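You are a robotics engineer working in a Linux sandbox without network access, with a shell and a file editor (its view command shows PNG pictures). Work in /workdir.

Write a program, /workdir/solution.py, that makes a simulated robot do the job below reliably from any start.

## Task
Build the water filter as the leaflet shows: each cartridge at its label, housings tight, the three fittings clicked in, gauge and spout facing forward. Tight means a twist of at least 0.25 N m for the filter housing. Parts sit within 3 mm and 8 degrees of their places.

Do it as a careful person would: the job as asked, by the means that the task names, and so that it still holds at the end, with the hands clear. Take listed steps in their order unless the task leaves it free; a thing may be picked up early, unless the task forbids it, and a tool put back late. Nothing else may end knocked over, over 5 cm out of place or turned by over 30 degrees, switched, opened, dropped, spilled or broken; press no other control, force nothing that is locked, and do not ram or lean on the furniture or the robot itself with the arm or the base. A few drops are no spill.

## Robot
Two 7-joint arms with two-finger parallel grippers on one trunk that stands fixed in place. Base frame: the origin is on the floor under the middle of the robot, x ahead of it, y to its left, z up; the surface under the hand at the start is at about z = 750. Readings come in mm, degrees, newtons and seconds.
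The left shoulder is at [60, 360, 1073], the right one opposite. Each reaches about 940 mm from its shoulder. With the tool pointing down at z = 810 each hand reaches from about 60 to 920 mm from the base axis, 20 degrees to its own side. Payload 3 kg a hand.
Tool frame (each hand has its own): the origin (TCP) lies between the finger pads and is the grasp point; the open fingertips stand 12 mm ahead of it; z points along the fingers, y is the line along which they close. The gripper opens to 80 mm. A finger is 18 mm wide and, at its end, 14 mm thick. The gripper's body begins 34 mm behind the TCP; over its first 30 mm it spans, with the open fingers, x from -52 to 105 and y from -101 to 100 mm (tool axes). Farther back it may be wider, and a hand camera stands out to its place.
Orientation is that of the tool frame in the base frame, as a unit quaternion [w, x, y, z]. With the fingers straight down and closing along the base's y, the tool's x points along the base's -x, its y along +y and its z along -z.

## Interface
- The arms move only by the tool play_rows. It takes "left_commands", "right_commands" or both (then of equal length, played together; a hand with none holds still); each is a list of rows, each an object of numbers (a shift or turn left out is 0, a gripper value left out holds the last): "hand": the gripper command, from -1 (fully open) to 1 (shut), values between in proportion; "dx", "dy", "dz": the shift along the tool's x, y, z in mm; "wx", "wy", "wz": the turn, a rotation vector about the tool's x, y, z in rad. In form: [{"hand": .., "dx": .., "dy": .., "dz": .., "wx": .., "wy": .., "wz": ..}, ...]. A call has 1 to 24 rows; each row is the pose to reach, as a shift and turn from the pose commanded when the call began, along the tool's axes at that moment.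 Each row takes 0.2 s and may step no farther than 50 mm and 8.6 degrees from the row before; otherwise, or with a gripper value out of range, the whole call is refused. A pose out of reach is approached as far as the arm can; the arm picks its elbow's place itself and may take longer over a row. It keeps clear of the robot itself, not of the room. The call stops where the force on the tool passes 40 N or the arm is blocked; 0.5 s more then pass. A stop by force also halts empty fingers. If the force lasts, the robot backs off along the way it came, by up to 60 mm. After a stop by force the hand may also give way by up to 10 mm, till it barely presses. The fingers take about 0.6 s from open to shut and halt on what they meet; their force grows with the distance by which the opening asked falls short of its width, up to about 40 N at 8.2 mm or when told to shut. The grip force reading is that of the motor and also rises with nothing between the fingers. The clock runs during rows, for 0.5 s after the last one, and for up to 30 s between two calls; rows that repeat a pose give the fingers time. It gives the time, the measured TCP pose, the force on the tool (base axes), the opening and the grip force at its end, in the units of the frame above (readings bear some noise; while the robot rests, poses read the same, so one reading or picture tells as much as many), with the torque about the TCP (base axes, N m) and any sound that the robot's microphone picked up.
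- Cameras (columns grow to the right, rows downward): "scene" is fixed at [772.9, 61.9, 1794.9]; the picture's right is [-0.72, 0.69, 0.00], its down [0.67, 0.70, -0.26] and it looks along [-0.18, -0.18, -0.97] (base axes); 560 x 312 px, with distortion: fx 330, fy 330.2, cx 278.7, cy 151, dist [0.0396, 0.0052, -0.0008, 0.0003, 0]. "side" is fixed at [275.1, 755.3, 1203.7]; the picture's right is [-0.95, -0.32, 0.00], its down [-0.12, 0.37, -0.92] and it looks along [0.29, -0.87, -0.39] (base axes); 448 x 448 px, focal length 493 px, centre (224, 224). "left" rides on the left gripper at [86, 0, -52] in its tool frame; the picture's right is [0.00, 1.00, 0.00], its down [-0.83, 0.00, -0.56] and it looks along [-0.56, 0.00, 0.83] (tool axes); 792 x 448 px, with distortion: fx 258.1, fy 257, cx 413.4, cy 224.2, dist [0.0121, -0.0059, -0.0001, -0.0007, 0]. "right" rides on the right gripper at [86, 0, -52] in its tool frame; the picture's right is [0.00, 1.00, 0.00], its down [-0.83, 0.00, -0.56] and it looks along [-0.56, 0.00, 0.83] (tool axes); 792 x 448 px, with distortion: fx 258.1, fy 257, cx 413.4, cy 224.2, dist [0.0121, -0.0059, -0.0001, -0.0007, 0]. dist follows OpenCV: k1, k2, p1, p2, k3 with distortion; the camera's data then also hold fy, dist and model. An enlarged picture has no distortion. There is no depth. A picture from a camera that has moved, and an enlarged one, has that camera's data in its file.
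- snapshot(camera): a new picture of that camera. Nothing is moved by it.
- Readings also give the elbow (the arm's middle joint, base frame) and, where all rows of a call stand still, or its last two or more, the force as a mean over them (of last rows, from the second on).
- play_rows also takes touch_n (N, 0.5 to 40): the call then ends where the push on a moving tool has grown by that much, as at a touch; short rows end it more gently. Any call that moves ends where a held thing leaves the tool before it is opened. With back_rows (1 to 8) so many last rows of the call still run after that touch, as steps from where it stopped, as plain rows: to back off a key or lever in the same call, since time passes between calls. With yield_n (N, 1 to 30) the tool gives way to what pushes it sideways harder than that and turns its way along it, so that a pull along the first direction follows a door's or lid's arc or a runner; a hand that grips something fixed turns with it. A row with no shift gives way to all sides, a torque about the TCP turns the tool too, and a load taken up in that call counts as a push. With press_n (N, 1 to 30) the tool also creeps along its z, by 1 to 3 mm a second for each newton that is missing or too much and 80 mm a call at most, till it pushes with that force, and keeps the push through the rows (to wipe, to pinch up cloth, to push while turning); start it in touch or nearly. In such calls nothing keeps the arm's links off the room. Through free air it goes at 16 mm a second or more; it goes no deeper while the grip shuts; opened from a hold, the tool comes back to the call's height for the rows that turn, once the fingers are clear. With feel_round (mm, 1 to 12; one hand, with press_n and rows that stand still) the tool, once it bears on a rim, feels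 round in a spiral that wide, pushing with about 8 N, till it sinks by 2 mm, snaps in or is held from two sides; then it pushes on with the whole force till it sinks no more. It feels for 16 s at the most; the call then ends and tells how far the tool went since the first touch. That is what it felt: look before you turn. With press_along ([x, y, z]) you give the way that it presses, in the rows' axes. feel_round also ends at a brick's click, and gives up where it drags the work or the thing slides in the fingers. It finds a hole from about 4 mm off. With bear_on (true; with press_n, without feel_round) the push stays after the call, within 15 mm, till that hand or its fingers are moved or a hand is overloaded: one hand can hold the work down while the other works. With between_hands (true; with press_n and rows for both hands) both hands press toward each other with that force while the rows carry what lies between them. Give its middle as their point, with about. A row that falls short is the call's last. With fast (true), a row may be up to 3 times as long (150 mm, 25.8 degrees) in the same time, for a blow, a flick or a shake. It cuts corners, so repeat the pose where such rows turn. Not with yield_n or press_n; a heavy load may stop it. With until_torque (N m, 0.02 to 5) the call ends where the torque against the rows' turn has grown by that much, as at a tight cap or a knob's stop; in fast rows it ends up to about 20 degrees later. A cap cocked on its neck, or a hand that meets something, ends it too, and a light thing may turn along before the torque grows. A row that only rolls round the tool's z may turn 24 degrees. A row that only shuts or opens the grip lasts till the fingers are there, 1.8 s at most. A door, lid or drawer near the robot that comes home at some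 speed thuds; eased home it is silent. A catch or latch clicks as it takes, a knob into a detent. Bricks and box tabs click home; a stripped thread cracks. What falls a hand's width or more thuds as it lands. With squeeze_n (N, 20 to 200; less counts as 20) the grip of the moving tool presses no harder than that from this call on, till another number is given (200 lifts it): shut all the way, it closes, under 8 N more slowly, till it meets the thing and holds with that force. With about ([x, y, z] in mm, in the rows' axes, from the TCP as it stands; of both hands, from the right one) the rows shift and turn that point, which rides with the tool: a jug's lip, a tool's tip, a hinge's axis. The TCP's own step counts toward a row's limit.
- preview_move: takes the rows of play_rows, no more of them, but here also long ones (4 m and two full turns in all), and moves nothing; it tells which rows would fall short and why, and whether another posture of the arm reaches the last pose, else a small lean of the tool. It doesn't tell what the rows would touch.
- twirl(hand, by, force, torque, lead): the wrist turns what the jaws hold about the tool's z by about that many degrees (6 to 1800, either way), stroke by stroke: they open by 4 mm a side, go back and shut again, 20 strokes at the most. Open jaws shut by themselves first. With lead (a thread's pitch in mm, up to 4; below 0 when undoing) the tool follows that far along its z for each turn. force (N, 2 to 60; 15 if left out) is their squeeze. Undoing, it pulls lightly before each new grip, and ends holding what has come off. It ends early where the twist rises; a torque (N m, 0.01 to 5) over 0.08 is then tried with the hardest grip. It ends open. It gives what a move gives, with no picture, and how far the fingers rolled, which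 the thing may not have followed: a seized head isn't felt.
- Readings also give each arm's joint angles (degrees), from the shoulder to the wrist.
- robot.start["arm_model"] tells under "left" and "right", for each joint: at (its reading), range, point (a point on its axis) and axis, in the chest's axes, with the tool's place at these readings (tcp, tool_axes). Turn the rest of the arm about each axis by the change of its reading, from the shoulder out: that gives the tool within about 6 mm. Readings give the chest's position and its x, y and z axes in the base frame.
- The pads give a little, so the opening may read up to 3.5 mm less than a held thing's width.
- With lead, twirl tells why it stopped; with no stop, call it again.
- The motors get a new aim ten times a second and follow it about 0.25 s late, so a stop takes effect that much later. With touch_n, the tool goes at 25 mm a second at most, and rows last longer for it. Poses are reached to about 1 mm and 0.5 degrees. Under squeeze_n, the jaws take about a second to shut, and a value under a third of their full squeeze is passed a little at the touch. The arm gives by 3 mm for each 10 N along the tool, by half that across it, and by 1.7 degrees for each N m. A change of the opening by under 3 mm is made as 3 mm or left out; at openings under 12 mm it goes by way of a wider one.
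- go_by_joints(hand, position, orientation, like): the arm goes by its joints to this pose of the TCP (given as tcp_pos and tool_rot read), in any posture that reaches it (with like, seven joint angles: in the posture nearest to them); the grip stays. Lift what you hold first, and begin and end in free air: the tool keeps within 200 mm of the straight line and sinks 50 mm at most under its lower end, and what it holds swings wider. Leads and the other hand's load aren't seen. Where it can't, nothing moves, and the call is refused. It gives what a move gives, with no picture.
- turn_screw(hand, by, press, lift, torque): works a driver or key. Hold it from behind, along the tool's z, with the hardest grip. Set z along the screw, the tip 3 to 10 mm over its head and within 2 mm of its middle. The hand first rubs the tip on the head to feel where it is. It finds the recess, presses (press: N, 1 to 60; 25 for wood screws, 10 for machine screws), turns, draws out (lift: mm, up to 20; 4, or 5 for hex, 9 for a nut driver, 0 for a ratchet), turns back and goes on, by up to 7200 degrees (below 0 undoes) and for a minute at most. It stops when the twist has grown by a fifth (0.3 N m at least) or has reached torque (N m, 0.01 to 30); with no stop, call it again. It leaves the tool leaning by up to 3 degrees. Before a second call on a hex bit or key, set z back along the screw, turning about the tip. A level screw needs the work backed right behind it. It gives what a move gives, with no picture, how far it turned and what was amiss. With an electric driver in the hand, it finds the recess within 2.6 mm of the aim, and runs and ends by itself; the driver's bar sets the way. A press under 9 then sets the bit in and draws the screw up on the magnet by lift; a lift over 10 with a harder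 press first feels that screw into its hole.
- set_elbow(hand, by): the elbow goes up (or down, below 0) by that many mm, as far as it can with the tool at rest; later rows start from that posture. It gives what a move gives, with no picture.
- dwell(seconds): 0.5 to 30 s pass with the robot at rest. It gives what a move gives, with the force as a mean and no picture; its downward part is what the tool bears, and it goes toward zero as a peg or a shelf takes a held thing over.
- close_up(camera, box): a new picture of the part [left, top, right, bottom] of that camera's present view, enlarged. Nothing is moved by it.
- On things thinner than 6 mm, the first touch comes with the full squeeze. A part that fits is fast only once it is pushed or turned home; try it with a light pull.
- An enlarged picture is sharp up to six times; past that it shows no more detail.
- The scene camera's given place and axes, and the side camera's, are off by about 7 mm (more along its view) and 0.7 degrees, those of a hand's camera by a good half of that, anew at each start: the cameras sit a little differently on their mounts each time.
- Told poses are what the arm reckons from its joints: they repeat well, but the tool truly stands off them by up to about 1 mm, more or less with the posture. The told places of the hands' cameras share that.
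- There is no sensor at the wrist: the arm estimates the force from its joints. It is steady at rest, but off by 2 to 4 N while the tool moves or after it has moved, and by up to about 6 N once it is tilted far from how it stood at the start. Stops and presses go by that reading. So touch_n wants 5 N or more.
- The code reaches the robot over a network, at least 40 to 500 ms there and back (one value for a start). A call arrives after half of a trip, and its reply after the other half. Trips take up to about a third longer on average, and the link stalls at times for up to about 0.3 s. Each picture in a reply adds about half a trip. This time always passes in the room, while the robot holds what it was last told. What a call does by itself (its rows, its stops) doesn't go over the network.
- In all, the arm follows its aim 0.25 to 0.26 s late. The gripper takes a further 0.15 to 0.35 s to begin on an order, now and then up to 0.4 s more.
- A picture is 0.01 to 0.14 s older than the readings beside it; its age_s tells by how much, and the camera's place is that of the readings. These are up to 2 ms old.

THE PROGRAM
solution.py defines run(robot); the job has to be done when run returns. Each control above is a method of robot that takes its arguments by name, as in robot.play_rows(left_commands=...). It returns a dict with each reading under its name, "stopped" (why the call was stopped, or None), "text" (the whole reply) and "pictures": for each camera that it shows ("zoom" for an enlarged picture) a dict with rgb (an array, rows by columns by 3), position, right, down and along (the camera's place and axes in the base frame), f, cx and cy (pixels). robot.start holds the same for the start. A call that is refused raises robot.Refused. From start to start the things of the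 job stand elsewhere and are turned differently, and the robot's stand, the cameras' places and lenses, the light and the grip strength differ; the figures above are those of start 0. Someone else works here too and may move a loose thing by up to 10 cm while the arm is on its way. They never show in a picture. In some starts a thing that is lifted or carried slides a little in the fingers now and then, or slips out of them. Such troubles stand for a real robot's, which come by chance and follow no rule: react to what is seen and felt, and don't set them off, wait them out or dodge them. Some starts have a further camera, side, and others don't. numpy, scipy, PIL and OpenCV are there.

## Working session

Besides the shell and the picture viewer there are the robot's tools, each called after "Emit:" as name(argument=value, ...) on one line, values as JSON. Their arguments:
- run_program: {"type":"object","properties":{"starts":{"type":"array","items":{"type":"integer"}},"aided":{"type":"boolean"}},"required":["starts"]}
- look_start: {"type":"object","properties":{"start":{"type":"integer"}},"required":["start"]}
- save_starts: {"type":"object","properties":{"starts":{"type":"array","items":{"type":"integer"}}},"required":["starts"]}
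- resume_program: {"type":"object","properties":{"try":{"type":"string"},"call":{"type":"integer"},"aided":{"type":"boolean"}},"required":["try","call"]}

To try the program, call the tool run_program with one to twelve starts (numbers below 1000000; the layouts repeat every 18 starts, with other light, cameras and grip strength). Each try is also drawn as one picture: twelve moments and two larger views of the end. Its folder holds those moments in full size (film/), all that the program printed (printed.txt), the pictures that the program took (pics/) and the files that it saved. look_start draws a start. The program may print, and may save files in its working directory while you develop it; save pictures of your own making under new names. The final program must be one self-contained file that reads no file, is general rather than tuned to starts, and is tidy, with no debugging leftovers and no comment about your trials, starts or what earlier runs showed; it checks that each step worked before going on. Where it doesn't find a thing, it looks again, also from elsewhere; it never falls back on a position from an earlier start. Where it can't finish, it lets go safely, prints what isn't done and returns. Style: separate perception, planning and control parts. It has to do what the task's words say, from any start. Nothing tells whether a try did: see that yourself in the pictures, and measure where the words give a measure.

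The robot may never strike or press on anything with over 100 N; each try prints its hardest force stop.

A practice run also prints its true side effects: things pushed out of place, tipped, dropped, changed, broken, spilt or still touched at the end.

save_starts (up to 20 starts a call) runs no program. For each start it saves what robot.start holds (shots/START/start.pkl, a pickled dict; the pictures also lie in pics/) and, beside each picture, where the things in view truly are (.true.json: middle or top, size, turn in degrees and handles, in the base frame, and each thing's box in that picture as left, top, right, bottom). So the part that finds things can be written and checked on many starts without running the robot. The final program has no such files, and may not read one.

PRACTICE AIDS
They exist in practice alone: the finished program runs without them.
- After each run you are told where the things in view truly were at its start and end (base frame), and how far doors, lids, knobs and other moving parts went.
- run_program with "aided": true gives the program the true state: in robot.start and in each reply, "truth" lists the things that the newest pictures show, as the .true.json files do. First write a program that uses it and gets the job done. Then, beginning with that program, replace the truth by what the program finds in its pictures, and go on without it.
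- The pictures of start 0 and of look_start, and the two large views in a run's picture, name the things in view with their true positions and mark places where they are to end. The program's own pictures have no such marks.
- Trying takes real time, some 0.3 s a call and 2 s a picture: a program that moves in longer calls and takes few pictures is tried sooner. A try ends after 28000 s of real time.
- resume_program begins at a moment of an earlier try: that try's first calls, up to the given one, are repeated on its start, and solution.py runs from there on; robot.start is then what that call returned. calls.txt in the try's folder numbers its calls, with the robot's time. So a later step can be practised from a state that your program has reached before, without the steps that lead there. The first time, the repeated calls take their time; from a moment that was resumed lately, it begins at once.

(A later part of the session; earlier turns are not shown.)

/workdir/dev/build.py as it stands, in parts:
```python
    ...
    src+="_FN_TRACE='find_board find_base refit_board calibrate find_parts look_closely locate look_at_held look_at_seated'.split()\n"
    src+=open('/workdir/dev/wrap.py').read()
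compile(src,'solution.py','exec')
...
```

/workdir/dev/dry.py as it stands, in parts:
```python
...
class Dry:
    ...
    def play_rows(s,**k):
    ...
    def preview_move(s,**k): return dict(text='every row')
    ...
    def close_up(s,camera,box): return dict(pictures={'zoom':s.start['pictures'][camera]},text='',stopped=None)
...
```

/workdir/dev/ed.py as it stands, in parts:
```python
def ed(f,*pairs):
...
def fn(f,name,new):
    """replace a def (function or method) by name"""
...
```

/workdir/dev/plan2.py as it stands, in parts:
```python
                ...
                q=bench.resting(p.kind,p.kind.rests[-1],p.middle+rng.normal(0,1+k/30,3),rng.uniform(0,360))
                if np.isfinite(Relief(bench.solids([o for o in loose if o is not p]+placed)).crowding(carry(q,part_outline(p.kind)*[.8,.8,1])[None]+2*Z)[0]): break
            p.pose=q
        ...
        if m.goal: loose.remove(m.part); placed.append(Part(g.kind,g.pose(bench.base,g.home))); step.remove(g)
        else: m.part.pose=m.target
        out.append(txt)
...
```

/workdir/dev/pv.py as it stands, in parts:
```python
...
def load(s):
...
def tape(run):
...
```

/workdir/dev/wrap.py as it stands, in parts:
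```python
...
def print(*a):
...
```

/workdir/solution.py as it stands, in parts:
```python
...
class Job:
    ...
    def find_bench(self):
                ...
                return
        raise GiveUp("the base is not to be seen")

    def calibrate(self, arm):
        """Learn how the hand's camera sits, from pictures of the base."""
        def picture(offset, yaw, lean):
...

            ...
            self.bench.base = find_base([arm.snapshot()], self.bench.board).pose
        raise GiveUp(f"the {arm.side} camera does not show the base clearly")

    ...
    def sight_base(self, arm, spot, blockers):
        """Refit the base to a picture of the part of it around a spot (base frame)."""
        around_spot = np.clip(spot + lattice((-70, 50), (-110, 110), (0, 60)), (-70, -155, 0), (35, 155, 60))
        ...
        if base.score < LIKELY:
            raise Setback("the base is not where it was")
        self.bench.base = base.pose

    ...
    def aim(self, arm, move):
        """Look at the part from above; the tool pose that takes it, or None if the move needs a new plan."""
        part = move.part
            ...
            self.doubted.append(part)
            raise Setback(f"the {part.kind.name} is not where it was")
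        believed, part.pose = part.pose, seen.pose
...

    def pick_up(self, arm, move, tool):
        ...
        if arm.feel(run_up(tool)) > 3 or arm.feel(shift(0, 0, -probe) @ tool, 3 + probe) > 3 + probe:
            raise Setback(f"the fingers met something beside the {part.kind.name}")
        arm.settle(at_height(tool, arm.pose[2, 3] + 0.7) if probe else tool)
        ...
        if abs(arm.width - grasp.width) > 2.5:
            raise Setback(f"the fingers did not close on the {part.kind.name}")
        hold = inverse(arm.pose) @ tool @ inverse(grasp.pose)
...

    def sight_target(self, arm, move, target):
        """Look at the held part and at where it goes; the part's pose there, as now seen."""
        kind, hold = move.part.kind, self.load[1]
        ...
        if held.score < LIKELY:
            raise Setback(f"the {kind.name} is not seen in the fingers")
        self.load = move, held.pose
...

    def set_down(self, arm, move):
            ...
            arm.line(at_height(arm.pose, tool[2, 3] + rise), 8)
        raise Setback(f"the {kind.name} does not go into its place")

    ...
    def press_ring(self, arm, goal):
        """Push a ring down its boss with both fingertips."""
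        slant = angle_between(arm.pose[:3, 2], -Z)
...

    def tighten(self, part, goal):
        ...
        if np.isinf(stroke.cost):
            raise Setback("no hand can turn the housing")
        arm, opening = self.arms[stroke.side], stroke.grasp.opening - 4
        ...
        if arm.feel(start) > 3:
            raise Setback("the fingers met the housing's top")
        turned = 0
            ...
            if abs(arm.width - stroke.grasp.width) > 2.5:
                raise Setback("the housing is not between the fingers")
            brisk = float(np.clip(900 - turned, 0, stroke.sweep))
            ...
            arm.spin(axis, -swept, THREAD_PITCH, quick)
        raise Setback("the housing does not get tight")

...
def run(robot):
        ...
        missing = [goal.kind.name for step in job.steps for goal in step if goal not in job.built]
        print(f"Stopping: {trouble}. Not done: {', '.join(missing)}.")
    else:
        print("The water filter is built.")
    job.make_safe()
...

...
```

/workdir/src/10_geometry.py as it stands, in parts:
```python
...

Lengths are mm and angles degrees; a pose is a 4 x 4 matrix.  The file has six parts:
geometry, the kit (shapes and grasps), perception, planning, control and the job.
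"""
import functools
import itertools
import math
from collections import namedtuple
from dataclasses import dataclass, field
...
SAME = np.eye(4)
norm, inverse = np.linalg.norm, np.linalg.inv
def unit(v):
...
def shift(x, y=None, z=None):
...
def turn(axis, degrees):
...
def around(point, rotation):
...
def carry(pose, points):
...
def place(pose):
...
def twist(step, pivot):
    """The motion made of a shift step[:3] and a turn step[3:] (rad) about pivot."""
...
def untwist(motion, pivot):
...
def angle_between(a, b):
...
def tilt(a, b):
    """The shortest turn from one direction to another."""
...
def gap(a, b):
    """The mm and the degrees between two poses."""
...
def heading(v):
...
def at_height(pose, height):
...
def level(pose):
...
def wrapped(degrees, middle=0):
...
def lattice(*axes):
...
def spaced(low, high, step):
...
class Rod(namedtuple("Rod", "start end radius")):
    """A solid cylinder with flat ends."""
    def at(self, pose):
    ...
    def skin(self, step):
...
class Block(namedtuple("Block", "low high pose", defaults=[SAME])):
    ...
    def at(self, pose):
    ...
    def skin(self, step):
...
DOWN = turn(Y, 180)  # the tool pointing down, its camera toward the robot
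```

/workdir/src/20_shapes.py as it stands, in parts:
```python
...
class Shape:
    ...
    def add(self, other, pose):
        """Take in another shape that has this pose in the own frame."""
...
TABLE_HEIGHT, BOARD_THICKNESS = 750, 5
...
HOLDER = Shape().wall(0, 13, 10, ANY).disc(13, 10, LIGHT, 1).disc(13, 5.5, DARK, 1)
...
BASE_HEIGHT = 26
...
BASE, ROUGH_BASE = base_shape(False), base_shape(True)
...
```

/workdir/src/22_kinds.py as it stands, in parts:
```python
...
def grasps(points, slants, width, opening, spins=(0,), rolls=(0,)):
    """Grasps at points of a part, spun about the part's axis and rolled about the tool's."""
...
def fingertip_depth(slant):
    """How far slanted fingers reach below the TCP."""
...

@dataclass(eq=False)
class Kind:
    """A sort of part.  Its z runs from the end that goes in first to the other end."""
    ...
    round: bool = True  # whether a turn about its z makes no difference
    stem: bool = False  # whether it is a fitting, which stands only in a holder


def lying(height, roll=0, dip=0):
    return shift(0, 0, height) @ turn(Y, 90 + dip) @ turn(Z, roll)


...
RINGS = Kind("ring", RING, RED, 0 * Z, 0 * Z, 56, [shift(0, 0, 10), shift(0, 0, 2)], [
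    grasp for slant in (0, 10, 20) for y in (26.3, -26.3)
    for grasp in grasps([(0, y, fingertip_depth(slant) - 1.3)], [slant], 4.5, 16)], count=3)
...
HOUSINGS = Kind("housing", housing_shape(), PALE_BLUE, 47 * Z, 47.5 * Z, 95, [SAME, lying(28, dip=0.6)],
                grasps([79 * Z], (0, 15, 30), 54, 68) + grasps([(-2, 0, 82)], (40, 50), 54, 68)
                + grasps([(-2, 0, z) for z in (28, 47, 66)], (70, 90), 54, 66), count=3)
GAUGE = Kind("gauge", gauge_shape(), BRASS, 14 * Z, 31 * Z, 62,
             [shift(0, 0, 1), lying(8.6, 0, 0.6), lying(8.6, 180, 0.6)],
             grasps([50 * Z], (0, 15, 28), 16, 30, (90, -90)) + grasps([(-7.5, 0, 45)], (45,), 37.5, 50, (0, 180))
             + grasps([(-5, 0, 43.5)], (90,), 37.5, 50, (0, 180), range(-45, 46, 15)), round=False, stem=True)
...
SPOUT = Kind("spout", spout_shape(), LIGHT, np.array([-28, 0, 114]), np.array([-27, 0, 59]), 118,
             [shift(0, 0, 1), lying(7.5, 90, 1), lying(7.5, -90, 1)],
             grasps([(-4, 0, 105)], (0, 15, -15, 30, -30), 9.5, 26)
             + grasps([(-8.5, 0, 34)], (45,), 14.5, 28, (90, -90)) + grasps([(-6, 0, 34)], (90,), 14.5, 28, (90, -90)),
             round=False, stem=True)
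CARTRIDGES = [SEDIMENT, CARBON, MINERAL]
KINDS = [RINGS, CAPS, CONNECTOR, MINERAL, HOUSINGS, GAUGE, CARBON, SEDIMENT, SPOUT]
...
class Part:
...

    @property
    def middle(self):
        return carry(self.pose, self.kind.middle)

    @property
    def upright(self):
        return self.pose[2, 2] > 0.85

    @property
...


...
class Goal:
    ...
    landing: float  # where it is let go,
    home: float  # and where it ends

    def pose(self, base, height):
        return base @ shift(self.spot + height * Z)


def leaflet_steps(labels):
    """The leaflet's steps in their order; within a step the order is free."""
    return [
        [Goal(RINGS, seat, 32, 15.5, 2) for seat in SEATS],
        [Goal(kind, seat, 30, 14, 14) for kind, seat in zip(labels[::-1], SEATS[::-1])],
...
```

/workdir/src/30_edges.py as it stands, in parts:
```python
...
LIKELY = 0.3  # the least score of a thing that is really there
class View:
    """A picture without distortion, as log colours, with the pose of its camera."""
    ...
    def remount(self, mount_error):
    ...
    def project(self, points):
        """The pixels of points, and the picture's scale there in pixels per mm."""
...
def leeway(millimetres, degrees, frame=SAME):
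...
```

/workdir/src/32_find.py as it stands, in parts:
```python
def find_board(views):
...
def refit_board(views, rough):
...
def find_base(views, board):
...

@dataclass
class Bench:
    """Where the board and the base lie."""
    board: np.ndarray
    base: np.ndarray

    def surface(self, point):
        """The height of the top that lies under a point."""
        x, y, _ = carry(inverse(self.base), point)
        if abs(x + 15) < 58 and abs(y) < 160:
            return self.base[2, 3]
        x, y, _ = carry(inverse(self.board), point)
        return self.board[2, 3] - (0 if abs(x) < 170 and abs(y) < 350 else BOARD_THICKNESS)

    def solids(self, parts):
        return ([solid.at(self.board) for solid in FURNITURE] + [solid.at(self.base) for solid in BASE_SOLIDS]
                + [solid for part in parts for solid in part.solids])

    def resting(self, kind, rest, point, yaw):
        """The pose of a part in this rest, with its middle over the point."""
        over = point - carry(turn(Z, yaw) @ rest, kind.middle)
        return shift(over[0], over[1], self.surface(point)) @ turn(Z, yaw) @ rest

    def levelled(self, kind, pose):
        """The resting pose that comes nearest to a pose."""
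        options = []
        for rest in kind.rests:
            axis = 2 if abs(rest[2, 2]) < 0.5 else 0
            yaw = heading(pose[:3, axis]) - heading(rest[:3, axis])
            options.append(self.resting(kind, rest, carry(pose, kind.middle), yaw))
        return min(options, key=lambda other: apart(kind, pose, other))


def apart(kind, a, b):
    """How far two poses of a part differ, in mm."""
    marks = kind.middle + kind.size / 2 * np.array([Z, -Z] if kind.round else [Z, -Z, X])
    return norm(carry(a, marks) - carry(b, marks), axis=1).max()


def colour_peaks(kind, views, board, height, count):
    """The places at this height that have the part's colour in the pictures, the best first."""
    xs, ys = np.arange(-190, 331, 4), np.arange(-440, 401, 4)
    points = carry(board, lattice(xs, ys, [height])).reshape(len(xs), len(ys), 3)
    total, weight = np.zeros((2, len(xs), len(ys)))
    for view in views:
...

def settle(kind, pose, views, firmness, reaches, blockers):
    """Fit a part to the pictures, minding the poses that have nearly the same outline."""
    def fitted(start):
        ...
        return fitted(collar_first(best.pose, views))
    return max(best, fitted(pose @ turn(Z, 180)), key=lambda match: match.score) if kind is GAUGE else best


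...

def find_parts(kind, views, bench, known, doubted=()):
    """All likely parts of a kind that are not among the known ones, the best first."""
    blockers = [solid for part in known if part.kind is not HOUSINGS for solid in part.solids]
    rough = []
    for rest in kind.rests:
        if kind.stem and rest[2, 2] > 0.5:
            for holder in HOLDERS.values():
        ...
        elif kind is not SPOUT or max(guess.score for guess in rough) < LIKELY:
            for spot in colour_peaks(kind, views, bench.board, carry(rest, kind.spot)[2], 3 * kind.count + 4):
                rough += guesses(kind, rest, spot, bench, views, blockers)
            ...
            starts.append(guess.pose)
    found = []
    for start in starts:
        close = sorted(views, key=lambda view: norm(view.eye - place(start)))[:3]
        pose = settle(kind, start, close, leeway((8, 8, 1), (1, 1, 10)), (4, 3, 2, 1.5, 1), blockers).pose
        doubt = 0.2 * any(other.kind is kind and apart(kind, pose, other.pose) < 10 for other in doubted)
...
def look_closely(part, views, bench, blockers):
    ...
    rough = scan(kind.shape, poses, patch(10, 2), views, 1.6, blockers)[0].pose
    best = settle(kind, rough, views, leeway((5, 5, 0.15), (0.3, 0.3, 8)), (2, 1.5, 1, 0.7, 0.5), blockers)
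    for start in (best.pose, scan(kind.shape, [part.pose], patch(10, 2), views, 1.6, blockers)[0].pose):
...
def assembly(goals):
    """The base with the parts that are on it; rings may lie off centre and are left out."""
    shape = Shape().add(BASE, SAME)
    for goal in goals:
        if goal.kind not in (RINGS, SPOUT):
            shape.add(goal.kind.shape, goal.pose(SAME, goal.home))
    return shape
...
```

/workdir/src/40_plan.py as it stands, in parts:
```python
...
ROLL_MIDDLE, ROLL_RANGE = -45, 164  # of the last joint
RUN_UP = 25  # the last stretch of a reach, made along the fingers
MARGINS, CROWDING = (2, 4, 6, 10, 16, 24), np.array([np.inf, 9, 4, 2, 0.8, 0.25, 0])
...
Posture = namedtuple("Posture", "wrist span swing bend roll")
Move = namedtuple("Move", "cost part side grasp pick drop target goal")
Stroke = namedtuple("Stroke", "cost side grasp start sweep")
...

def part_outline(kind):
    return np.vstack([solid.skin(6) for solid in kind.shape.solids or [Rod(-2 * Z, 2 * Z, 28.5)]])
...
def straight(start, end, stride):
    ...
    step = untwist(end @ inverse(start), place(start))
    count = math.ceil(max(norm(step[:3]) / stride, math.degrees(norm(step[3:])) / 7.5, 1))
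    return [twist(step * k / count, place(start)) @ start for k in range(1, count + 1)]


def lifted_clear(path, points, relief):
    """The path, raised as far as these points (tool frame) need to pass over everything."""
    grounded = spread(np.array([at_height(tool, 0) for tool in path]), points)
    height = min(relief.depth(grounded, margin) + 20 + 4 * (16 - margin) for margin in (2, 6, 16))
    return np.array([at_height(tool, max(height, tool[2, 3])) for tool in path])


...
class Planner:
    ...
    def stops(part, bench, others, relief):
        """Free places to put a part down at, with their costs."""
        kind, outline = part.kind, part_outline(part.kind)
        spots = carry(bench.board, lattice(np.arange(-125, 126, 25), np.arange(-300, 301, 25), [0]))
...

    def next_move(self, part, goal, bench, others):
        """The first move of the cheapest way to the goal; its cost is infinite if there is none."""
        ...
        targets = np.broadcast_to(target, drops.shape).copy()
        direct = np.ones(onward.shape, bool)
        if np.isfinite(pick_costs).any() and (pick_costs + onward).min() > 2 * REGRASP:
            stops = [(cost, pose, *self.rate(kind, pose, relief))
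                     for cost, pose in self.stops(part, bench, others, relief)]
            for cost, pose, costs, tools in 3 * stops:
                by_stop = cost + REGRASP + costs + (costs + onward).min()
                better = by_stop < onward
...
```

```bash
cd /workdir; python - <<'E'
import pickle
T=pickle.load(open('runs/021_start1/tape.pkl','rb'))
seen=set()
for n,k,r in T['tape']:
    if isinstance(r,dict):
        key=(n,(r.get('stopped') or '')[22:60], 'feel_round' in k)
        if key not in seen:
            seen.add(key); print(n,{a:b for a,b in k.items() if 'commands' not in a}, repr(r.get('stopped')), '\n', r['text'][:420].replace('\n',' | '),'\n')
print(T['start'].keys())
E
cat dev/t4.py | head -60
```

```text
preview_move {} None 
 every row is in reach 

play_rows {} None 
 t: 235.5 | left_tcp_pos: [429.9, 379.4, 1080.2] | left_tool_rot: [0.0, -0.002, 1.0, 0.0] | left_ft_force: [0.2, -0.9, 0.7] | left_mean force: [0.22, -0.85, 0.69] | left_ft_torque: [0.13, 0.04, 0.04] | left_grip_width: 57.6 | left_grasp_force: 0.0 | left_joint angles: [-25.5, -34.3, 20.4, 148.2, 12.5, 64.9, -13.6] | left_elbow: [-30.8, 285.0, 1378.0] | right_tcp_pos: [655.8, -170.9, 869.1] | right_tool_rot: [0.009, 0.942, 0.336, -0.004] | ri 

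close_up {'camera': 'left', 'box': [253, 83, 575, 265]} None 
 2.45 times; it has an f, cx and cy of its own 

play_rows {'touch_n': 8} "stopped in row 8 (left hand): the force on the tool changed by as much as was asked; the commanded pose now lies on the row's line, as far along as the tool got" 
 t: 266.6 | left_tcp_pos: [656.4, 0.9, 856.5] | left_tool_rot: [0.129, 0.254, 0.958, -0.031] | left_ft_force: [1.4, 0.2, 1.6] | left_ft_torque: [-0.15, 0.16, 0.11] | left_grip_width: 38.8 | left_grasp_force: 33.2 | left_joint angles: [6.6, 39.6, 25.6, 103.6, -33.7, 27.9, 23.4] | left_elbow: [313.0, 295.2, 1268.9] | right_tcp_pos: [429.9, -379.6, 1078.3] | right_tool_rot: [0.001, -0.001, 1.0, 0.0] | right_ft_force: [1.3, 0.8, 0.2] | right_ft_ 

snapshot {'camera': 'left'} None 
 taken 

play_rows {'touch_n': 8} "stopped in row 4 (right hand): the force on the tool changed by as much as was asked; the commanded pose now lies on the row's line, as far along as the tool got" 
 t: 516.0 | left_tcp_pos: [430.2, 380.7, 1079.6] | left_tool_rot: [-0.001, -0.001, 1.0, -0.002] | left_ft_force: [0.3, -0.8, 0.3] | left_ft_torque: [0.06, 0.11, 0.03] | left_grip_width: 71.6 | left_grasp_force: 0.1 | left_joint angles: [2.7, -32.1, -5.5, 148.5, -3.1, 63.6, -0.5] | left_elbow: [-38.0, 373.0, 1384.2] | right_tcp_pos: [657.0, 0.1, 872.2] | right_tool_rot: [0.004, 0.94, -0.341, 0.006] | right_ft_force: [0.6, 1.5, 1.4] | right_ft 

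play_rows {'until_torque': 0.45} 'stopped in row 11 (left hand): the torque grew by the amount asked; the commanded pose is now the measured one' 
 t: 586.0 | left_tcp_pos: [656.9, 0.7, 865.3] | left_tool_rot: [0.0, 0.848, 0.531, -0.001] | left_ft_force: [1.1, 0.6, 0.3] | left_ft_torque: [-0.03, 0.07, -0.4] | left_grip_width: 54.0 | left_grasp_force: 32.1 | left_joint angles: [13.4, 42.1, 21.3, 90.8, -18.3, 50.7, -74.5] | left_elbow: [315.0, 268.8, 1255.9] | right_tcp_pos: [428.9, -377.8, 1080.2] | right_tool_rot: [0.0, 0.003, 1.0, -0.002] | right_ft_force: [0.5, 1.1, 0.9] | right_ft_t 

play_rows {'until_torque': 0.45} 'stopped in row 2 (left hand): the torque grew by the amount asked; the commanded pose is now the measured one' 
 t: 593.9 | left_tcp_pos: [656.5, 0.3, 866.5] | left_tool_rot: [-0.001, -0.403, 0.915, -0.001] | left_ft_force: [-0.1, 0.2, 0.9] | left_ft_torque: [-0.02, 0.05, -0.43] | left_grip_width: 54.8 | left_grasp_force: 32.9 | left_joint angles: [37.7, 39.9, -7.9, 91.5, 7.0, 49.0, 74.5] | left_elbow: [277.1, 206.8, 1263.0] | right_tcp_pos: [428.9, -377.8, 1080.3] | right_tool_rot: [0.0, 0.003, 1.0, -0.002] | right_ft_force: [0.7, 1.0, 0.7] | right_f 

play_rows {'press_n': 10, 'feel_round': 4, 'press_along': [-0.004257701960862741, 0.005819592628516006, 0.9999740018198728]} None 
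 t: 1174.2 | left_tcp_pos: [429.5, 379.6, 1079.9] | left_tool_rot: [-0.001, 0.001, 1.0, 0.001] | left_ft_force: [0.8, 0.4, 1.1] | left_mean force: [0.77, 0.57, 0.58] | left_ft_torque: [-0.08, 0.08, -0.01] | left_grip_width: 76.4 | left_grasp_force: 0.1 | left_joint angles: [10.4, -32.9, -12.2, 148.5, -7.4, 64.0, 3.3] | left_elbow: [-38.8, 395.8, 1382.0] | right_tcp_pos: [653.8, -0.6, 956.7] | right_tool_rot: [-0.014, 0.93, -0.366, 0.011] | r 

play_rows {'touch_n': 8} "stopped in row 10 (right hand): the force on the tool changed by as much as was asked; the commanded pose now lies on the row's line, as far along as the tool got" 
 t: 3649.6 | left_tcp_pos: [428.7, 380.0, 1079.2] | left_tool_rot: [0.002, 0.001, 1.0, -0.002] | left_ft_force: [-0.5, 0.2, 0.8] | left_ft_torque: [0.03, -0.12, -0.03] | left_grip_width: 76.4 | left_grasp_force: 0.0 | left_joint angles: [-69.2, -59.3, 53.4, 145.3, 44.4, 82.6, -41.9] | left_elbow: [34.3, 106.0, 1277.0] | right_tcp_pos: [577.8, -342.9, 834.4] | right_tool_rot: [0.007, 0.344, 0.939, 0.002] | right_ft_force: [-0.5, 0.4, 2.5] | r 

dict_keys(['stopped', 'text', 't', 'left_tcp_pos', 'left_tool_rot', 'left_ft_force', 'left_ft_torque', 'left_grip_width', 'left_grasp_force', 'left_joint angles', 'left_elbow', 'right_tcp_pos', 'right_tool_rot', 'right_ft_force', 'right_ft_torque', 'right_grip_width', 'right_grasp_force', 'right_joint angles', 'right_elbow', 'chest position', 'chest axes', 'stops so far', '3.45 times; it has an f, cx and cy of its own', 'truth', 'pictures', 'arm_model', 'left_mean force', 'right_mean force', "left joints allow a turn about the tool's z of"])
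from meas import *
from eng import *
from mont import mont
he=pickle.load(open('he2.pkl','rb'))
D='/workdir/runs/004_start2/pics/'
def vv(ns,side): return [V(D+f'{n:03d}_zoom.png').corr(he[side]) for n in ns]
def rot(yaw,tilt,spin=0): return Rot.from_euler('ZYZ',[yaw,tilt,spin],degrees=True).as_matrix()
ims=[]
def run(name,vs,d,build,show,sig=[2,1.5,1,.7,.5,.3,.3]):
    ks=list(d); n=len(ks)
    for i,v in enumerate(vs): v.i=i
    def model(x,v):
        p=type('p',(),dict(zip(ks,x))); R=rot(p.yaw,p.tilt); t=np.array([p.x,p.y,p.z])+x[n+3*v.i:n+3+3*v.i]
        a,cy=build(p,(v.C-t)@R)
        P=np.vstack([q[0] for q in a]);T=np.vstack([q[1] for q in a])
        return P@R.T+t,T@R.T,[(R@np.array(a,float)+t,R@np.array(b,float)+t,r) for a,b,r in cy]
    x=fit(model,list(d.values())+[0]*3*len(vs),vs,sig,prior=np.r_[[5]*n,[.15]*3*len(vs)])
    print(name,dict(zip(ks,np.round(x,2).tolist())))
    ims.extend(draw(model,x,vs[i]) for i in show)
Z=lambda z:[0,0,z]
def cart(p,e):
    return [lathe([(p.b,p.L-p.b,p.r,p.r,24)],[(0,p.R),(p.b,p.R),(p.L-p.b,p.R),(p.L,p.R),(p.L,p.h)],e)],[(Z(0),Z(p.L),p.r)]
run('cart',vv([26,34,42],'left'),dict(x=730,y=180,z=755,yaw=0,tilt=0,L=76,b=4,r=19,R=19.5,h=7.5),cart,[0])
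def cap(p,e):
    return [lathe([(0,10,p.R,p.R,6)],[(0,p.R),(p.L,p.r)],e)],[(Z(0),Z(p.L-1.5),p.R)]
run('cap',vv([25,33,41],'left'),dict(x=645,y=265,z=755,yaw=0,tilt=0,L=11.5,r=22.5,R=23),cap,[2])
def ring(p,e):
    P,T=circle(0,p.R,60); return [tube(P,T,p.r,e)],[]
run('ring',vv([27,35],'left'),dict(x=595,y=50,z=765,yaw=0,tilt=0,R=26,r=2),ring,[1])
def conn(p,e):
    return [lathe([(1,p.a,p.rs,p.rs,8),(p.a,p.b,p.rf,p.rf,3),(p.b,p.c,p.rb,p.rb,10),(p.L-5,p.L,p.r1,p.r2,4),(p.L-10,p.L-5,p.r1,p.r2,4)],[(0,p.rs-1),(p.a,p.rf),(p.c,p.rb),(p.L,p.r2)],e)],[(Z(0),Z(p.a),p.rs),(Z(p.a),Z(p.c),p.rb),(Z(p.c),Z(p.L),p.r2)]
a=np.radians(-124)
run('conn',vv([24,32,40],'left'),dict(x=554-23*np.cos(a),y=262-23*np.sin(a),z=764,yaw=-124,tilt=92,a=11,b=15,c=31,L=46,rs=5,rf=8.5,rb=8,r1=6,r2=4.5),conn,[0,1])
def gauge(p,e):
    Rd=rot(0,90); 
    return [lathe([(p.a,p.b,p.rf,p.rf,4),(p.b,p.c-19,p.rn,p.rn,4)],[(p.a,p.rf),(p.b,p.rf)],e),lathe([(-p.t+1,p.t-1,p.R,p.R,8)],[(-p.t+1,p.R),(p.t-1,p.R),(-p.t,p.rd)],e,Rd,np.array([0,0,p.c]))],[([-p.t+1,0,p.c],[p.t-1,0,p.c],p.R),(Z(p.a),Z(p.b),p.rf),(Z(0),Z(30),p.rn)]
run('gauge',vv([23,31,39],'left'),dict(x=565,y=220,z=756,yaw=0,tilt=0,a=12,b=16,c=43,rf=8.5,rn=5,R=19,t=8,rd=17.5),gauge,[1,2])
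def hous(p,e):
    return [lathe([(0,p.b,p.R,p.R,5),(p.b,p.L-4,p.r,p.r,30)],[(0,p.R),(p.b,p.R),(p.b,p.ri),(p.L-2,p.r)],e)],[(Z(0),Z(p.b),p.R)]
run('hous',vv([66,72,78,84],'right'),dict(x=800,y=-250,z=755,yaw=0,tilt=0,b=11,R=28,r=26.5,ri=24,L=95),hous,[2])
a=np.radians(-145-90)
run('hous',vv([65,71,77,83],'right'),dict(x=681-47.5*np.cos(np.radians(-125)),y=-310-47.5*np.sin(np.radians(-125)),z=783,yaw=-125,tilt=90,b=11,R=28,r=26.5,ri=24,L=95),hous,[0],[4,3,2,1,.5,.3])
def spout(p,e):
    a=np.linspace(0,np.pi/2,8)
    path=[[0,0,z] for z in np.linspace(p.c+2,p.H-p.B,14)]+[[-p.B+p.B*np.cos(t),0,p.H-p.B+p.B*np.sin(t)] for t in a[1:]]+[[-p.W+p.B-p.B*np.sin(t),0,p.H-p.B+p.B*np.cos(t)] for t in a]+[[-p.W,0,z] for z in np.linspace(p.H-p.B,p.E,5)[1:]]
    path=np.array(path);tan=unit(np.gradient(path,axis=0))
    return [tube(path,tan,p.r,e),lathe([(16,p.c,p.R,p.R,10)],[(p.c,p.R)],e),lathe([],[(p.E,p.r)],e,t=np.array([-p.W,0,0]))],[(Z(12),Z(p.c),p.R),(Z(0),Z(95),p.r),([-p.W,0,p.E],[-p.W,0,95],p.r)]
run('spout',vv([64,70,76,82],'right'),dict(x=620,y=-270,z=756,yaw=0,tilt=0,c=42,R=7.5,r=5.5,H=114,B=22,W=56,E=82),spout,[2,3],[4,3,2,1,.5,.3])
mont(ims,'/workdir/pics/a.png',3,.66)
```

```bash
cd /workdir; python - <<'E'
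import pickle,numpy as np
for run in ('020_start1','021_start1'):
  T=pickle.load(open(f'runs/{run}/tape.pkl','rb'))
  last={}
  for n,k,r in T['tape']:
    if isinstance(r,dict) and 't' in r and r['t']<2600:
        for s in ('left','right'):
            p=np.array(r[s+'_tcp_pos'])
            if abs(p[0]-430)<8 and abs(abs(p[1])-380)<8 and abs(p[2]-1080)<8:
                j=np.array(r[s+'_joint angles'])
                if s not in last or abs(j-last[s]).max()>2:
                    print(run[:3],int(r['t']),s[0],j.round().astype(int).tolist(),r[s+'_elbow'][1:]); last[s]=j
E
grep -n "ring" runs/020_start1/log.txt | head -5; n=$(grep -n "set_down(" runs/020_start1/log.txt | head -1 | cut -d: -f1); sed -n "$((n-10)),$((n+42))p" runs/020_start1/log.txt | cut -c1-190
```

```text
021 235 l [-26, -34, 20, 148, 12, 65, -14] [285.0, 1378.0]
021 244 r [-29, -35, 24, 148, 15, 65, -16] [-272.0, 1374.9]
021 462 l [3, -32, -6, 148, -3, 64, 0] [373.0, 1384.2]
021 527 r [-36, -37, 29, 148, 19, 66, -19] [-248.9, 1368.1]
021 1113 l [10, -33, -12, 148, -7, 64, 3] [395.8, 1382.0]
021 1241 r [-41, -39, 34, 148, 23, 67, -22] [-228.7, 1360.9]
021 1252 l [6, -32, -9, 149, -5, 64, 1] [384.2, 1383.0]
021 1390 l [0, -33, -3, 149, -2, 63, -1] [365.0, 1384.0]
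021 1517 r [-30, -36, 24, 149, 16, 64, -16] [-268.8, 1372.9]
021 1528 l [-3, -32, -1, 149, 0, 63, -3] [356.3, 1383.8]
021 1661 r [-35, -37, 29, 148, 18, 66, -18] [-252.0, 1369.0]
021 1673 l [-6, -32, 3, 149, 2, 64, -4] [344.9, 1385.0]
021 1803 r [-33, -36, 27, 148, 17, 66, -18] [-260.0, 1372.1]
021 1814 l [-12, -32, 8, 149, 5, 64, -8] [326.9, 1384.1]
021 1943 r [-26, -34, 20, 148, 13, 64, -14] [-285.0, 1378.0]
021 1953 l [-16, -33, 11, 149, 7, 64, -9] [317.1, 1381.9]
021 2084 r [-31, -36, 25, 148, 16, 65, -17] [-265.9, 1372.9]
021 2093 l [-21, -34, 17, 149, 10, 64, -12] [297.1, 1378.9]
021 2227 r [-28, -35, 23, 149, 14, 64, -15] [-274.9, 1376.0]
021 2238 l [-30, -35, 25, 148, 16, 65, -17] [268.1, 1373.8]
021 2371 r [-20, -33, 15, 149, 9, 64, -11] [-304.1, 1381.0]
021 2383 l [-38, -38, 31, 148, 20, 67, -21] [242.0, 1365.9]
021 2517 r [-26, -34, 21, 149, 13, 64, -14] [-284.1, 1377.0]
021 2528 l [-45, -41, 37, 148, 25, 69, -25] [213.9, 1355.0]sed: invalid option -- '1'
Usage: sed [OPTION]... {script-only-if-no-other-script} [input-file]...

  -n, --quiet, --silent
                 suppress automatic printing of pattern space
      --debug
                 annotate program execution
  -e script, --expression=script
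                 add the script to the commands to be executed
  -f script-file, --file=script-file
                 add the contents of script-file to the commands to be executed
  --follow-symlinks
                 follow symlinks when processing in place
  -i[SUFFIX], --in-place[=SUFFIX]
                 edit files in place (makes backup if SUFFIX supplied)
  -l N, --line-length=N
                 specify the desired line-wrap length for the 'l' command
  --posix
                 disable all GNU extensions.
  -E, -r, --regexp-extended
                 use extended regular expressions in the script
                 (for portability use POSIX -E).
  -s, --separate
                 consider files as separate rather than as a single,
                 continuous long stream.
      --sandbox
                 operate in sandbox mode (disable e/r/w commands).
  -u, --unbuffered
                 load minimal amounts of data from the input files and flush
                 the output buffers more often
  -z, --null-data
                 separate lines by NUL characters
      --help     display this help and exit
      --version  output version information and exit

If no -e, --expression, -f, or --file option is given, then the first
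non-option argument is taken as the sed script to interpret.  All
remaining arguments are names of input files; if no input files are
specified, then the standard input is read.

GNU sed home page: <https://www.gnu.org/software/sed/>.
General help using GNU software: <https://www.gnu.org/gethelp/>.
```

```bash
cd /workdir; mkdir -p old; cp -r src old/src_a; cat > /tmp/e1.py <<'E'
import sys; sys.path.insert(0,'/workdir/dev')
from ed import ed,fn
ed('10_geometry.py','import functools\nimport itertools\nimport math\n','import contextlib\nimport functools\nimport itertools\nimport math\nimport re\n',
 '''Lengths are mm and angles degrees; a pose is a 4 x 4 matrix.  The file has six parts:
geometry, the kit (shapes and grasps), perception, planning, control and the job.''',
 '''Lengths are mm and angles degrees; a pose is a 4 x 4 matrix.  The file has six parts:
geometry, the kit (shapes and grasps), perception, planning, control and the job.''')
ed('22_kinds.py','''    home: float  # and where it ends

    def pose(self, base, height):
        return base @ shift(self.spot + height * Z)
''','''    home: float  # and where it ends
    state: str = OPEN
    turned: float = 0  # how far a housing has been screwed

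    def pose(self, base, height):
        return base @ shift(self.spot + height * Z)

    def part(self, base):
        return Part(self.kind, self.pose(base, self.home if self.state == DONE else self.landing))
''','''@dataclass(eq=False)
class Goal:''','''OPEN, PLACED, DONE = "open", "placed", "done"  # a placed part has yet to be made fast and checked


@dataclass(eq=False)
class Goal:''',
'''    @property
    def solids(self):
        return [solid.at(self.pose) for solid in self.kind.shape.solids]
''','''    @property
    def solids(self):
        return [solid.at(self.pose) for solid in self.kind.shape.solids]

    @property
    def outline(self):
        return carry(self.pose, self.kind.outline)
''',
'''    stem: bool = False  # whether it is a fitting, which stands only in a holder
''','''    stem: bool = False  # whether it is a fitting, which stands only in a holder

    @functools.cached_property
    def outline(self):
        return np.vstack([solid.skin(6) for solid in self.shape.solids or [Rod(-2 * Z, 2 * Z, 28.5)]])
''')

# ---- perception
ed('32_find.py','''    def surface(self, point):
        """The height of the top that lies under a point."""
        x, y, _ = carry(inverse(self.base), point)
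        if abs(x + 15) < 58 and abs(y) < 160:
            return self.base[2, 3]
        x, y, _ = carry(inverse(self.board), point)
        return self.board[2, 3] - (0 if abs(x) < 170 and abs(y) < 350 else BOARD_THICKNESS)
''','''    def surface(self, points):
        """The height of the top that lies under each point."""
        def over(frame, half):
            return (np.abs(carry(inverse(frame), points)[..., :2]) < half).all(-1)

        return (TABLE_HEIGHT + BOARD_THICKNESS * over(self.board, (170, 350))
                + BASE_HEIGHT * over(self.base @ shift(-15, 0, 0), (58, 160)))
''',
'''def colour_peaks(kind, views, board, height, count):
    """The places at this height that have the part's colour in the pictures, the best first."""
    xs, ys = np.arange(-190, 331, 4), np.arange(-440, 401, 4)
    points = carry(board, lattice(xs, ys, [height])).reshape(len(xs), len(ys), 3)
''','''def colour_peaks(kind, views, bench, height, count):
    """The places at this height over the tops that have the part's colour, the best first."""
    xs, ys = np.arange(-190, 331, 4), np.arange(-440, 401, 4)
    points = carry(bench.board, lattice(xs, ys, [0])).reshape(len(xs), len(ys), 3)
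    points[..., 2] = bench.surface(points) + height
''',
'colour_peaks(kind, views, bench.board, carry','colour_peaks(kind, views, bench, carry',
'''def settle(kind, pose, views, firmness, reaches, blockers):
    """Fit a part to the pictures, minding the poses that have nearly the same outline."""''',
'''def fit_part(kind, pose, views, firmness, reaches, blockers, trust=0):
    """Fit a part to the pictures, minding the poses that have nearly the same outline."""''',
'''    return max(best, fitted(pose @ turn(Z, 180)), key=lambda match: match.score) if kind is GAUGE else best
''','''    if kind is GAUGE and (reverse := fitted(pose @ turn(Z, 180))).score > best.score + trust:
        return reverse
    return best
''',
'pose = settle(kind, start, close','pose = fit_part(kind, start, close',
'best = settle(kind, rough, views, leeway((5, 5, 0.15), (0.3, 0.3, 8)), (2, 1.5, 1, 0.7, 0.5), blockers)',
'best = fit_part(kind, rough, views, leeway((5, 5, 0.15), (0.3, 0.3, 8)), (2, 1.5, 1, 0.7, 0.5), blockers, 0.05)',
'''def find_parts(kind, views, bench, known, doubted=()):
    """All likely parts of a kind that are not among the known ones, the best first."""
    blockers = [solid for part in known if part.kind is not HOUSINGS for solid in part.solids]
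''','''def sight_blockers(base, parts):
    return ([solid.at(base) for solid in BASE.solids]
            + [solid for part in parts if not part.kind.shape.clear for solid in part.solids])


def find_parts(kind, views, bench, known, hints=(), doubted=()):
    """All likely parts of a kind that are not among the known ones, the best first."""
    blockers = sight_blockers(bench.base, known)
''',
'''    found = []
    for start in starts:
''','''    found = []
    for start in [*starts, *hints]:
''',
'''        if goal.kind not in (RINGS, SPOUT):
''','''        if goal.state == DONE and goal.kind not in (RINGS, SPOUT):
''',
'''"""The base with the parts that are on it; rings may lie off centre and are left out."""''',
'''"""The base with the parts that are built in; rings may lie off centre and are left out."""''')
open('/workdir/src/32_find.py','a').write('''

@dataclass
class World:
    """What is believed about the bench, the goals and the loose parts."""
    bench: Bench
    steps: list
    loose: list = field(default_factory=list)
    doubted: list = field(default_factory=list)  # parts that a closer look did not bear out

    @property
    def goals(self):
        return [goal for step in self.steps for goal in step]

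    def due(self):
        """The unfinished goals of the first step that has any."""
        unfinished = ([goal for goal in step if goal.state != DONE] for step in self.steps)
        return next(filter(None, unfinished), [])

    def parts(self, but=None):
        """All parts that are not in a hand, but for one part or that of one goal."""
        return ([part for part in self.loose if part is not but]
                + [goal.part(self.bench.base) for goal in self.goals if goal.state != OPEN and goal is not but])

    def blockers(self, but=None):
        return sight_blockers(self.bench.base, self.parts(but))

    def in_the_way(self, goal):
        """The loose parts that lie over a goal's seat."""
        seat = carry(self.bench.base, goal.spot)
        return [part for part in self.loose
                if norm((part.outline - seat)[:, :2], axis=1).min() < (15 if goal.kind.stem else 26)]

    def take_stock(self, views):
        """Find the board, the base and every loose part anew."""
        bench, before = self.bench, self.loose
        board, base = refit_board(views, bench.board), find_base(views, bench.board)
        if board.score > LIKELY:
            bench.board = board.pose
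        if base.score > LIKELY and any(np.greater(gap(base.pose, bench.base), (4, 1.5))):
            bench.base = base.pose
        self.loose = []
        for kind in KINDS:
            wanted = sum(goal.kind is kind and goal.state == OPEN for goal in self.goals)
            hints = [part.pose for part in before if part.kind is kind]
            hints += [goal.pose(bench.base, height) for goal in self.due() if goal.kind is kind and goal.state == OPEN
                      for height in {goal.home, goal.landing, goal.entry}]
            if wanted:
                self.loose += find_parts(kind, views, bench, self.parts(), hints, self.doubted)[:wanted]
        # A ring that lies round a spigot only needs pressing down.
        for goal, part in itertools.product(self.steps[0], list(self.loose)):
            if goal.state == OPEN and part.kind is RINGS and norm(goal.part(bench.base).middle - part.middle) < 20:
                goal.state = PLACED
                self.loose.remove(part)
''')

# ---- planning
fn('40_plan.py','part_outline','')
ed('40_plan.py','RUN_UP = 25  # the last stretch of a reach, made along the fingers','''RUN_UP = 35  # the last stretch of a reach, made along the fingers
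CRUISING_HEIGHT = 870  # of an empty hand, which then passes over any loose part''',
'kind, outline = part.kind, part_outline(part.kind)','kind, outline = part.kind, part.kind.outline',
'''    count = math.ceil(max(norm(step[:3]) / stride, math.degrees(norm(step[3:])) / 7.5, 1))
    return [twist''','''    count = math.ceil(max(norm(step[:3]) / stride, math.degrees(norm(step[3:])) / min(stride, 7.5), 1))
    return [twist''',
'''def lifted_clear(path, points, relief):
    """The path, raised as far as these points (tool frame) need to pass over everything."""
    grounded = spread(np.array([at_height(tool, 0) for tool in path]), points)
    height = min(relief.depth(grounded, margin) + 20 + 4 * (16 - margin) for margin in (2, 6, 16))
    return np.array([at_height(tool, max(height, tool[2, 3])) for tool in path])
''','''def lifted_clear(path, points, relief, floor):
    """The path, raised as far as these points (tool frame) need to pass over everything."""
    grounded = spread(np.array([at_height(tool, 0) for tool in path]), points)
    height = min(relief.depth(grounded, margin) + 20 + 4 * (16 - margin) for margin in (2, 6, 16))
    return np.array([at_height(tool, max(height, floor, tool[2, 3])) for tool in path])
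''')
fn('40_plan.py','route','''
def route(shoulder, start, roll, target, points, relief, loaded):
    """The legs of a way up and over everything to a tool pose, or to the lowest free place above it."""
    stride, floor = (30, 0) if loaded else (44, CRUISING_HEIGHT)
    end = lifted_clear([target], points, relief, floor)[0]
    path = lifted_clear(glide(shoulder, start, roll, end, stride), points, relief, floor)
    if path[:, 2, 3].max() > max(1000, start[2, 3], end[2, 3]):
        # Tall furniture is in the way: turn the hand nearer to the robot.
        halt = shoulder + (480, -shoulder[1] / 2, -130)
        halts = [start, shift(halt - place(start)) @ start, shift(halt - place(end)) @ end, end]
        rolls = [roll, *posture(shoulder, np.array(halts[1:3])).roll]
        detour = np.vstack([glide(shoulder, a, joint, b, stride) for a, joint, b in zip(halts, rolls, halts[1:])])
        path = min(path, lifted_clear(detour, points, relief, floor), key=lambda way: way[:, 2, 3].max())
    rise = [straight(start, path[0], 0.7 * stride)] if path[0, 2, 3] > start[2, 3] + 1 else []
    descent = [straight(path[-1], end, 14)] if path[-1, 2, 3] > end[2, 3] + 1 else []
    return [*rise, path[1:], *descent]
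''')
fn('40_plan.py','next_move','''
    def seatings(self, goal, bench, others):
        """The cost of each hand and grasp for putting a part onto its seat, and the tool poses that have it."""
        target = goal.pose(bench.base, goal.landing)
        beside = Relief([solid for solid in bench.solids(others)
                         if isinstance(solid, Block) or norm((solid.start - place(target))[:2]) > 5])
        costs, tools = self.rate(goal.kind, target, beside)
        slants = np.array([grasp.slant for grasp in goal.kind.grasps])
        return costs + np.where(slants <= (45 if goal.kind.stem else 30), slants / 12, np.inf), tools

    def next_move(self, part, goal, bench, others):
        """The first move of the cheapest way to the goal; its cost is infinite if there is none."""
        kind, target, relief = part.kind, goal.pose(bench.base, goal.landing), Relief(bench.solids(others))
        pick_costs, picks = self.rate(kind, part.pose, relief)
        onward, drops = self.seatings(goal, bench, others)
        onward += norm(place(target) - part.middle) / 300
        targets, direct = np.broadcast_to(target, drops.shape).copy(), np.ones(onward.shape, bool)
        if np.isfinite(pick_costs).any() and (pick_costs + onward).min() > 2 * REGRASP:
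            stops = [(cost, pose, *self.rate(kind, pose, relief))
                     for cost, pose in self.stops(part, bench, others, relief)]
            for cost, pose, costs, tools in 3 * stops:
                by_stop = cost + REGRASP + costs + (costs + onward).min()
                better = by_stop < onward
                onward[better], drops[better] = by_stop[better], tools[better]
                targets[better], direct[better] = pose, False
        best = np.unravel_index((pick_costs + onward).argmin(), onward.shape)
        return Move((pick_costs + onward)[best], part, list(SIDES)[best[0]], kind.grasps[best[1]],
                    picks[best], drops[best], goal if direct[best] else None)
''')
ed('40_plan.py','"cost part side grasp pick drop target goal")','"cost part side grasp pick drop goal")  # without a goal, the part is only put down',
'''        targets, direct = np.broadcast_to(target, drops.shape).copy(), np.ones(onward.shape, bool)
''','''        direct = np.ones(onward.shape, bool)
''',
'''            stops = [(cost, pose, *self.rate(kind, pose, relief))
                     for cost, pose in self.stops(part, bench, others, relief)]
            for cost, pose, costs, tools in 3 * stops:
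''','''            stops = [(cost, *self.rate(kind, pose, relief)) for cost, pose in self.stops(part, bench, others, relief)]
            for cost, costs, tools in 3 * stops:
''',
'''                onward[better], drops[better] = by_stop[better], tools[better]
                targets[better], direct[better] = pose, False
''','''                onward[better], drops[better], direct[better] = by_stop[better], tools[better], False
''')
E
python /tmp/e1.py; grep -n "target" dev/plan1.py dev/plan2.py; sed -i 's/m\.target/m.drop@inverse(m.grasp.pose)/; s/part_outline(p.kind)/p.kind.outline/' dev/plan1.py dev/plan2.py
cat > src/50_control.py <<'E'

# ======================================================================================
# Control
# ======================================================================================

ROW_FIELDS, ROWS_PER_CALL = ("dx", "dy", "dz", "wx", "wy", "wz"), 23
FULLY_OPEN, TOUCH = 80, 8
CAMERA_SPOT = np.array([86.3, 0, -52.4])  # in the tool frame
SERVO_PLAY = np.r_[[0.6] * 3, [0.005] * 3]  # how far a free tool stands off its command


class Setback(Exception):
    """A step went otherwise than planned."""


class Blocked(Setback):
    """A step failed in a way that another grasp or tool pose may avoid."""


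def row(step):
    return dict(zip(ROW_FIELDS, np.asarray(step, float).tolist()))


class Arm:
    """One arm with its gripper and its camera."""

    def __init__(self, robot, side):
        self.robot, self.side = robot, side
        self.shoulder = np.add(robot.start["chest position"], robot.start["arm_model"][side]["point"][0])
        self.mount_error, self.reading_errors, self.clicks, self.shut = SAME, [], 0, False
        self.read(robot.start)
        self.lens = self.view(robot.start["pictures"][side])
        self.commanded, self.easy_joints = self.pose, self.joints

    def read(self, reply):
        def reading(name):
            return np.array(reply[f"{self.side}_{name}"])

        self.reading = reading("tcp_pos")
        self.pose = shift(self.reading - np.median(self.reading_errors or [0], 0))
        self.pose[:3, :3] = Rotation.from_quat(np.roll(reading("tool_rot"), -1)).as_matrix()
        self.force, self.torque, self.joints = reading("ft_force"), reading("ft_torque"), reading("joint angles")
        self.width = float(reading("grip_width"))
        self.clicks += bool(re.search(r"heard:.*(snap|click)", reply["text"]))

    @property
    def height(self):
        return self.pose[2, 3]

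    @property
    def roll(self):
        return self.joints[6]

    def command(self, rows, **options):
        """Play rows and tell whether something stopped them."""
        try:
            reply = self.robot.play_rows(**{f"{self.side}_commands": rows}, **options)
        except self.robot.Refused as refusal:
            raise Blocked(f"a move was refused: {refusal}") from refusal
        self.read(reply)
        # Rows count from the commanded pose, which is followed here as far as the readings agree.
        asked = self.commanded @ twist(np.array([rows[-1].get(name, 0.0) for name in ROW_FIELDS]), 0 * Z)
        play = np.clip(0.7 * untwist(inverse(self.pose) @ asked, 0 * Z), -SERVO_PLAY, SERVO_PLAY)
        self.commanded = self.pose if reply["stopped"] else self.pose @ twist(play, 0 * Z)
        if "left the tool" in (reply["stopped"] or ""):
            raise Setback("a part slipped out of the fingers")
        return bool(reply["stopped"])

    def rows(self, poses):
        return [row(untwist(inverse(self.commanded) @ pose, 0 * Z)) for pose in poses]

    def follow(self, poses, **options):
        """Go through the poses and tell whether something stopped the tool."""
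        for first in range(0, len(poses), ROWS_PER_CALL):
            batch = poses[max(first - 1, 0):first + ROWS_PER_CALL]
            if self.command(self.rows(batch), **options):
                return True
            if any(np.greater(gap(self.pose, batch[-1]), (12, 5))):
                raise Blocked(f"the {self.side} arm fell short of its aim")
        return False

    def fly(self, *legs):
        """Go through free air; the tool lags, so it is given time at each corner."""
        if self.follow([pose for leg in legs for pose in [*leg, leg[-1], leg[-1]]][:-2]):
            raise Blocked(f"the {self.side} arm met something on its way")

    def line(self, target, stride):
        self.fly(straight(self.pose, target, stride))

    def settle(self, target):
        """Go to a nearby pose as exactly as the arm can."""
        for _ in range(3):
            if any(np.greater(gap(self.commanded, target), (0.5, 0.3))):
                self.line(target, 15)

    def feel(self, *targets, slack=3):
        """Go gently through some poses till the tool touches; tell how far short of the last it stopped."""
        path = [pose for a, b in itertools.pairwise([self.pose, *targets]) for pose in straight(a, b, 1.6)]
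        for _ in range(4):
            before = self.pose
            touched = self.follow(path[2:-5:3] + path[-5:], touch_n=TOUCH)
            if not touched or gap(self.pose, path[-1])[0] < slack or gap(self.pose, before)[0] < 1.5:
                break
            path = path[np.argmin([gap(self.pose, pose)[0] for pose in path]):]
        return gap(self.pose, path[-1])[0]

    def lift(self, height, stride):
        """Pull gently upward and tell whether what the fingers hold came along."""
        return not self.follow(straight(self.pose, shift(height * Z) @ self.pose, stride), touch_n=TOUCH)

    def feel_round(self):
        """Let a part that bears on a rim find its way in."""
        self.command([{"dz": 0}] * 4, press_n=10, feel_round=4, press_along=(-self.pose[2, :3]).tolist())

    def push_down(self):
        """Push straight down, harder and harder, till it clicks; then ease off."""
        down, free, top, clicks, pushed = -self.pose[2, :3], self.force[2], self.height, self.clicks, 0
        while self.clicks == clicks and pushed < 18 and self.force[2] - free < 31:
            pushed += 2
            if self.command([row(down), row(2 * down)]):
                return
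        self.command([row(down * (top - self.height - pushed))])

    def spin(self, axis, degrees, pitch, step, **options):
        """Turn clockwise about an upward axis (tool frame) through the TCP, sinking by a thread's pitch."""
        count = math.ceil(abs(degrees) / step)
        for first in range(0, count, ROWS_PER_CALL):
            angles = np.arange(1, min(ROWS_PER_CALL, count - first) + 1) * degrees / count
            if self.command([row(np.r_[-axis * pitch * angle / 360, -axis * math.radians(angle)])
                             for angle in angles], **options):
                return True
        return False

    def wring(self, axis, torque):
        """Turn on clockwise by small steps till the twist is there."""
        for _ in range(12):
            if self.torque[2] < torque:
                self.spin(axis, 1.3, 0, 2)

    def grip(self, opening):
        if self.shut or abs(self.width - opening) > 1:
            self.shut = opening == 0
            self.command([{"hand": float(np.clip(1 - 2 * opening / FULLY_OPEN, -1, 1))}])

    def release_ring(self, outward):
        """Open a little while shifting outward, as the finger inside the ring has little room."""
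        self.shut = False
        self.command([{"hand": 0.7, "dy": outward}, {"dy": 2 * outward}, {"dy": 2 * outward}])

    def unwind(self, tool):
        """Go to a pose in free air with the joints much as they stood at the start."""
        with contextlib.suppress(self.robot.Refused):
            self.read(self.robot.go_by_joints(
                hand=self.side, position=place(tool).tolist(), like=self.easy_joints.tolist(),
                orientation=np.roll(Rotation.from_matrix(tool[:3, :3]).as_quat(), 1).tolist()))
            self.commanded = self.pose

    def shortfall(self, poses):
        """The index of the first of these poses that the arm would not reach, or None."""
        preview = self.robot.preview_move(**{f"{self.side}_commands": self.rows(poses)})
        short = re.search(r"fall short\D*(\d+)", preview["text"])
        return int(short[1]) - 1 if short else None

    def view(self, picture):
        """Prepare a picture; the place of its camera also tells the TCP better than its own reading."""
        self.pose = shift(picture["position"] - carry(self.pose, CAMERA_SPOT)) @ self.pose
        self.reading_errors.append(self.reading - place(self.pose))
        tips = [(self.width / 2 + 7.5) * side * Y for side in (1, -1)]
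        fingers = [Rod(tip + 12 * Z, tip - 12 * Z, 11) for tip in tips]
        fingers += [Rod(tip - 12 * Z, tip + 14 * unit(tip) - 36 * Z, 13) for tip in tips]
        return View(picture, self.pose, self.mount_error, [finger.at(self.pose) for finger in fingers])

    def snapshot(self):
        return self.view(self.robot.snapshot(camera=self.side)["pictures"][self.side])

    def zoom(self, points, margin=0):
        """An enlarged picture that holds these points and a margin as far as the camera sees them."""
        self.lens.tool = self.pose
        self.lens.remount(self.mount_error)
        points = np.vstack([points + margin * corner for corner in lattice(*[(-0.7, 0.7)] * 3)])
        pixels, size = np.clip(self.lens.project(points)[0], 0, self.lens.size), self.lens.size
        half = size / 2 * np.clip((np.ptp(pixels, axis=0) / size).max(), 1 / 6, 1)
        middle = np.clip((pixels.min(0) + pixels.max(0)) / 2, half, size - half)
        box = np.r_[middle - half, middle + half].round().astype(int).tolist()
        return self.view(self.robot.close_up(camera=self.side, box=box)["pictures"]["zoom"])

E
cat > src/60_job.py <<'E'

# ======================================================================================
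# The job
# ======================================================================================

PARKING = {side: shift(430, 380 * sign, 1080) @ DOWN for side, sign in SIDES.items()}
LOOKOUTS = {"left": [(-90, 0), (-90, 260), (50, 230)], "right": [(-90, -260), (50, -240)]}
LOOKOUT_HEIGHT = 255
THREAD_PITCH, THREAD_TURN = 2.5, 1080
TIGHT = 0.35  # N m, with a margin for the error of the reading
MOST_ROUNDS, MOST_SETBACKS = 70, 12

Load = namedtuple("Load", "move hold")  # hold is the carried part's pose in the tool frame


class Job:
    """The leaflet's steps, each made of looking, planning, moving and checking."""

    def __init__(self, robot):
        self.arms = {side: Arm(robot, side) for side in SIDES}
        self.planner = Planner({side: arm.shoulder for side, arm in self.arms.items()})
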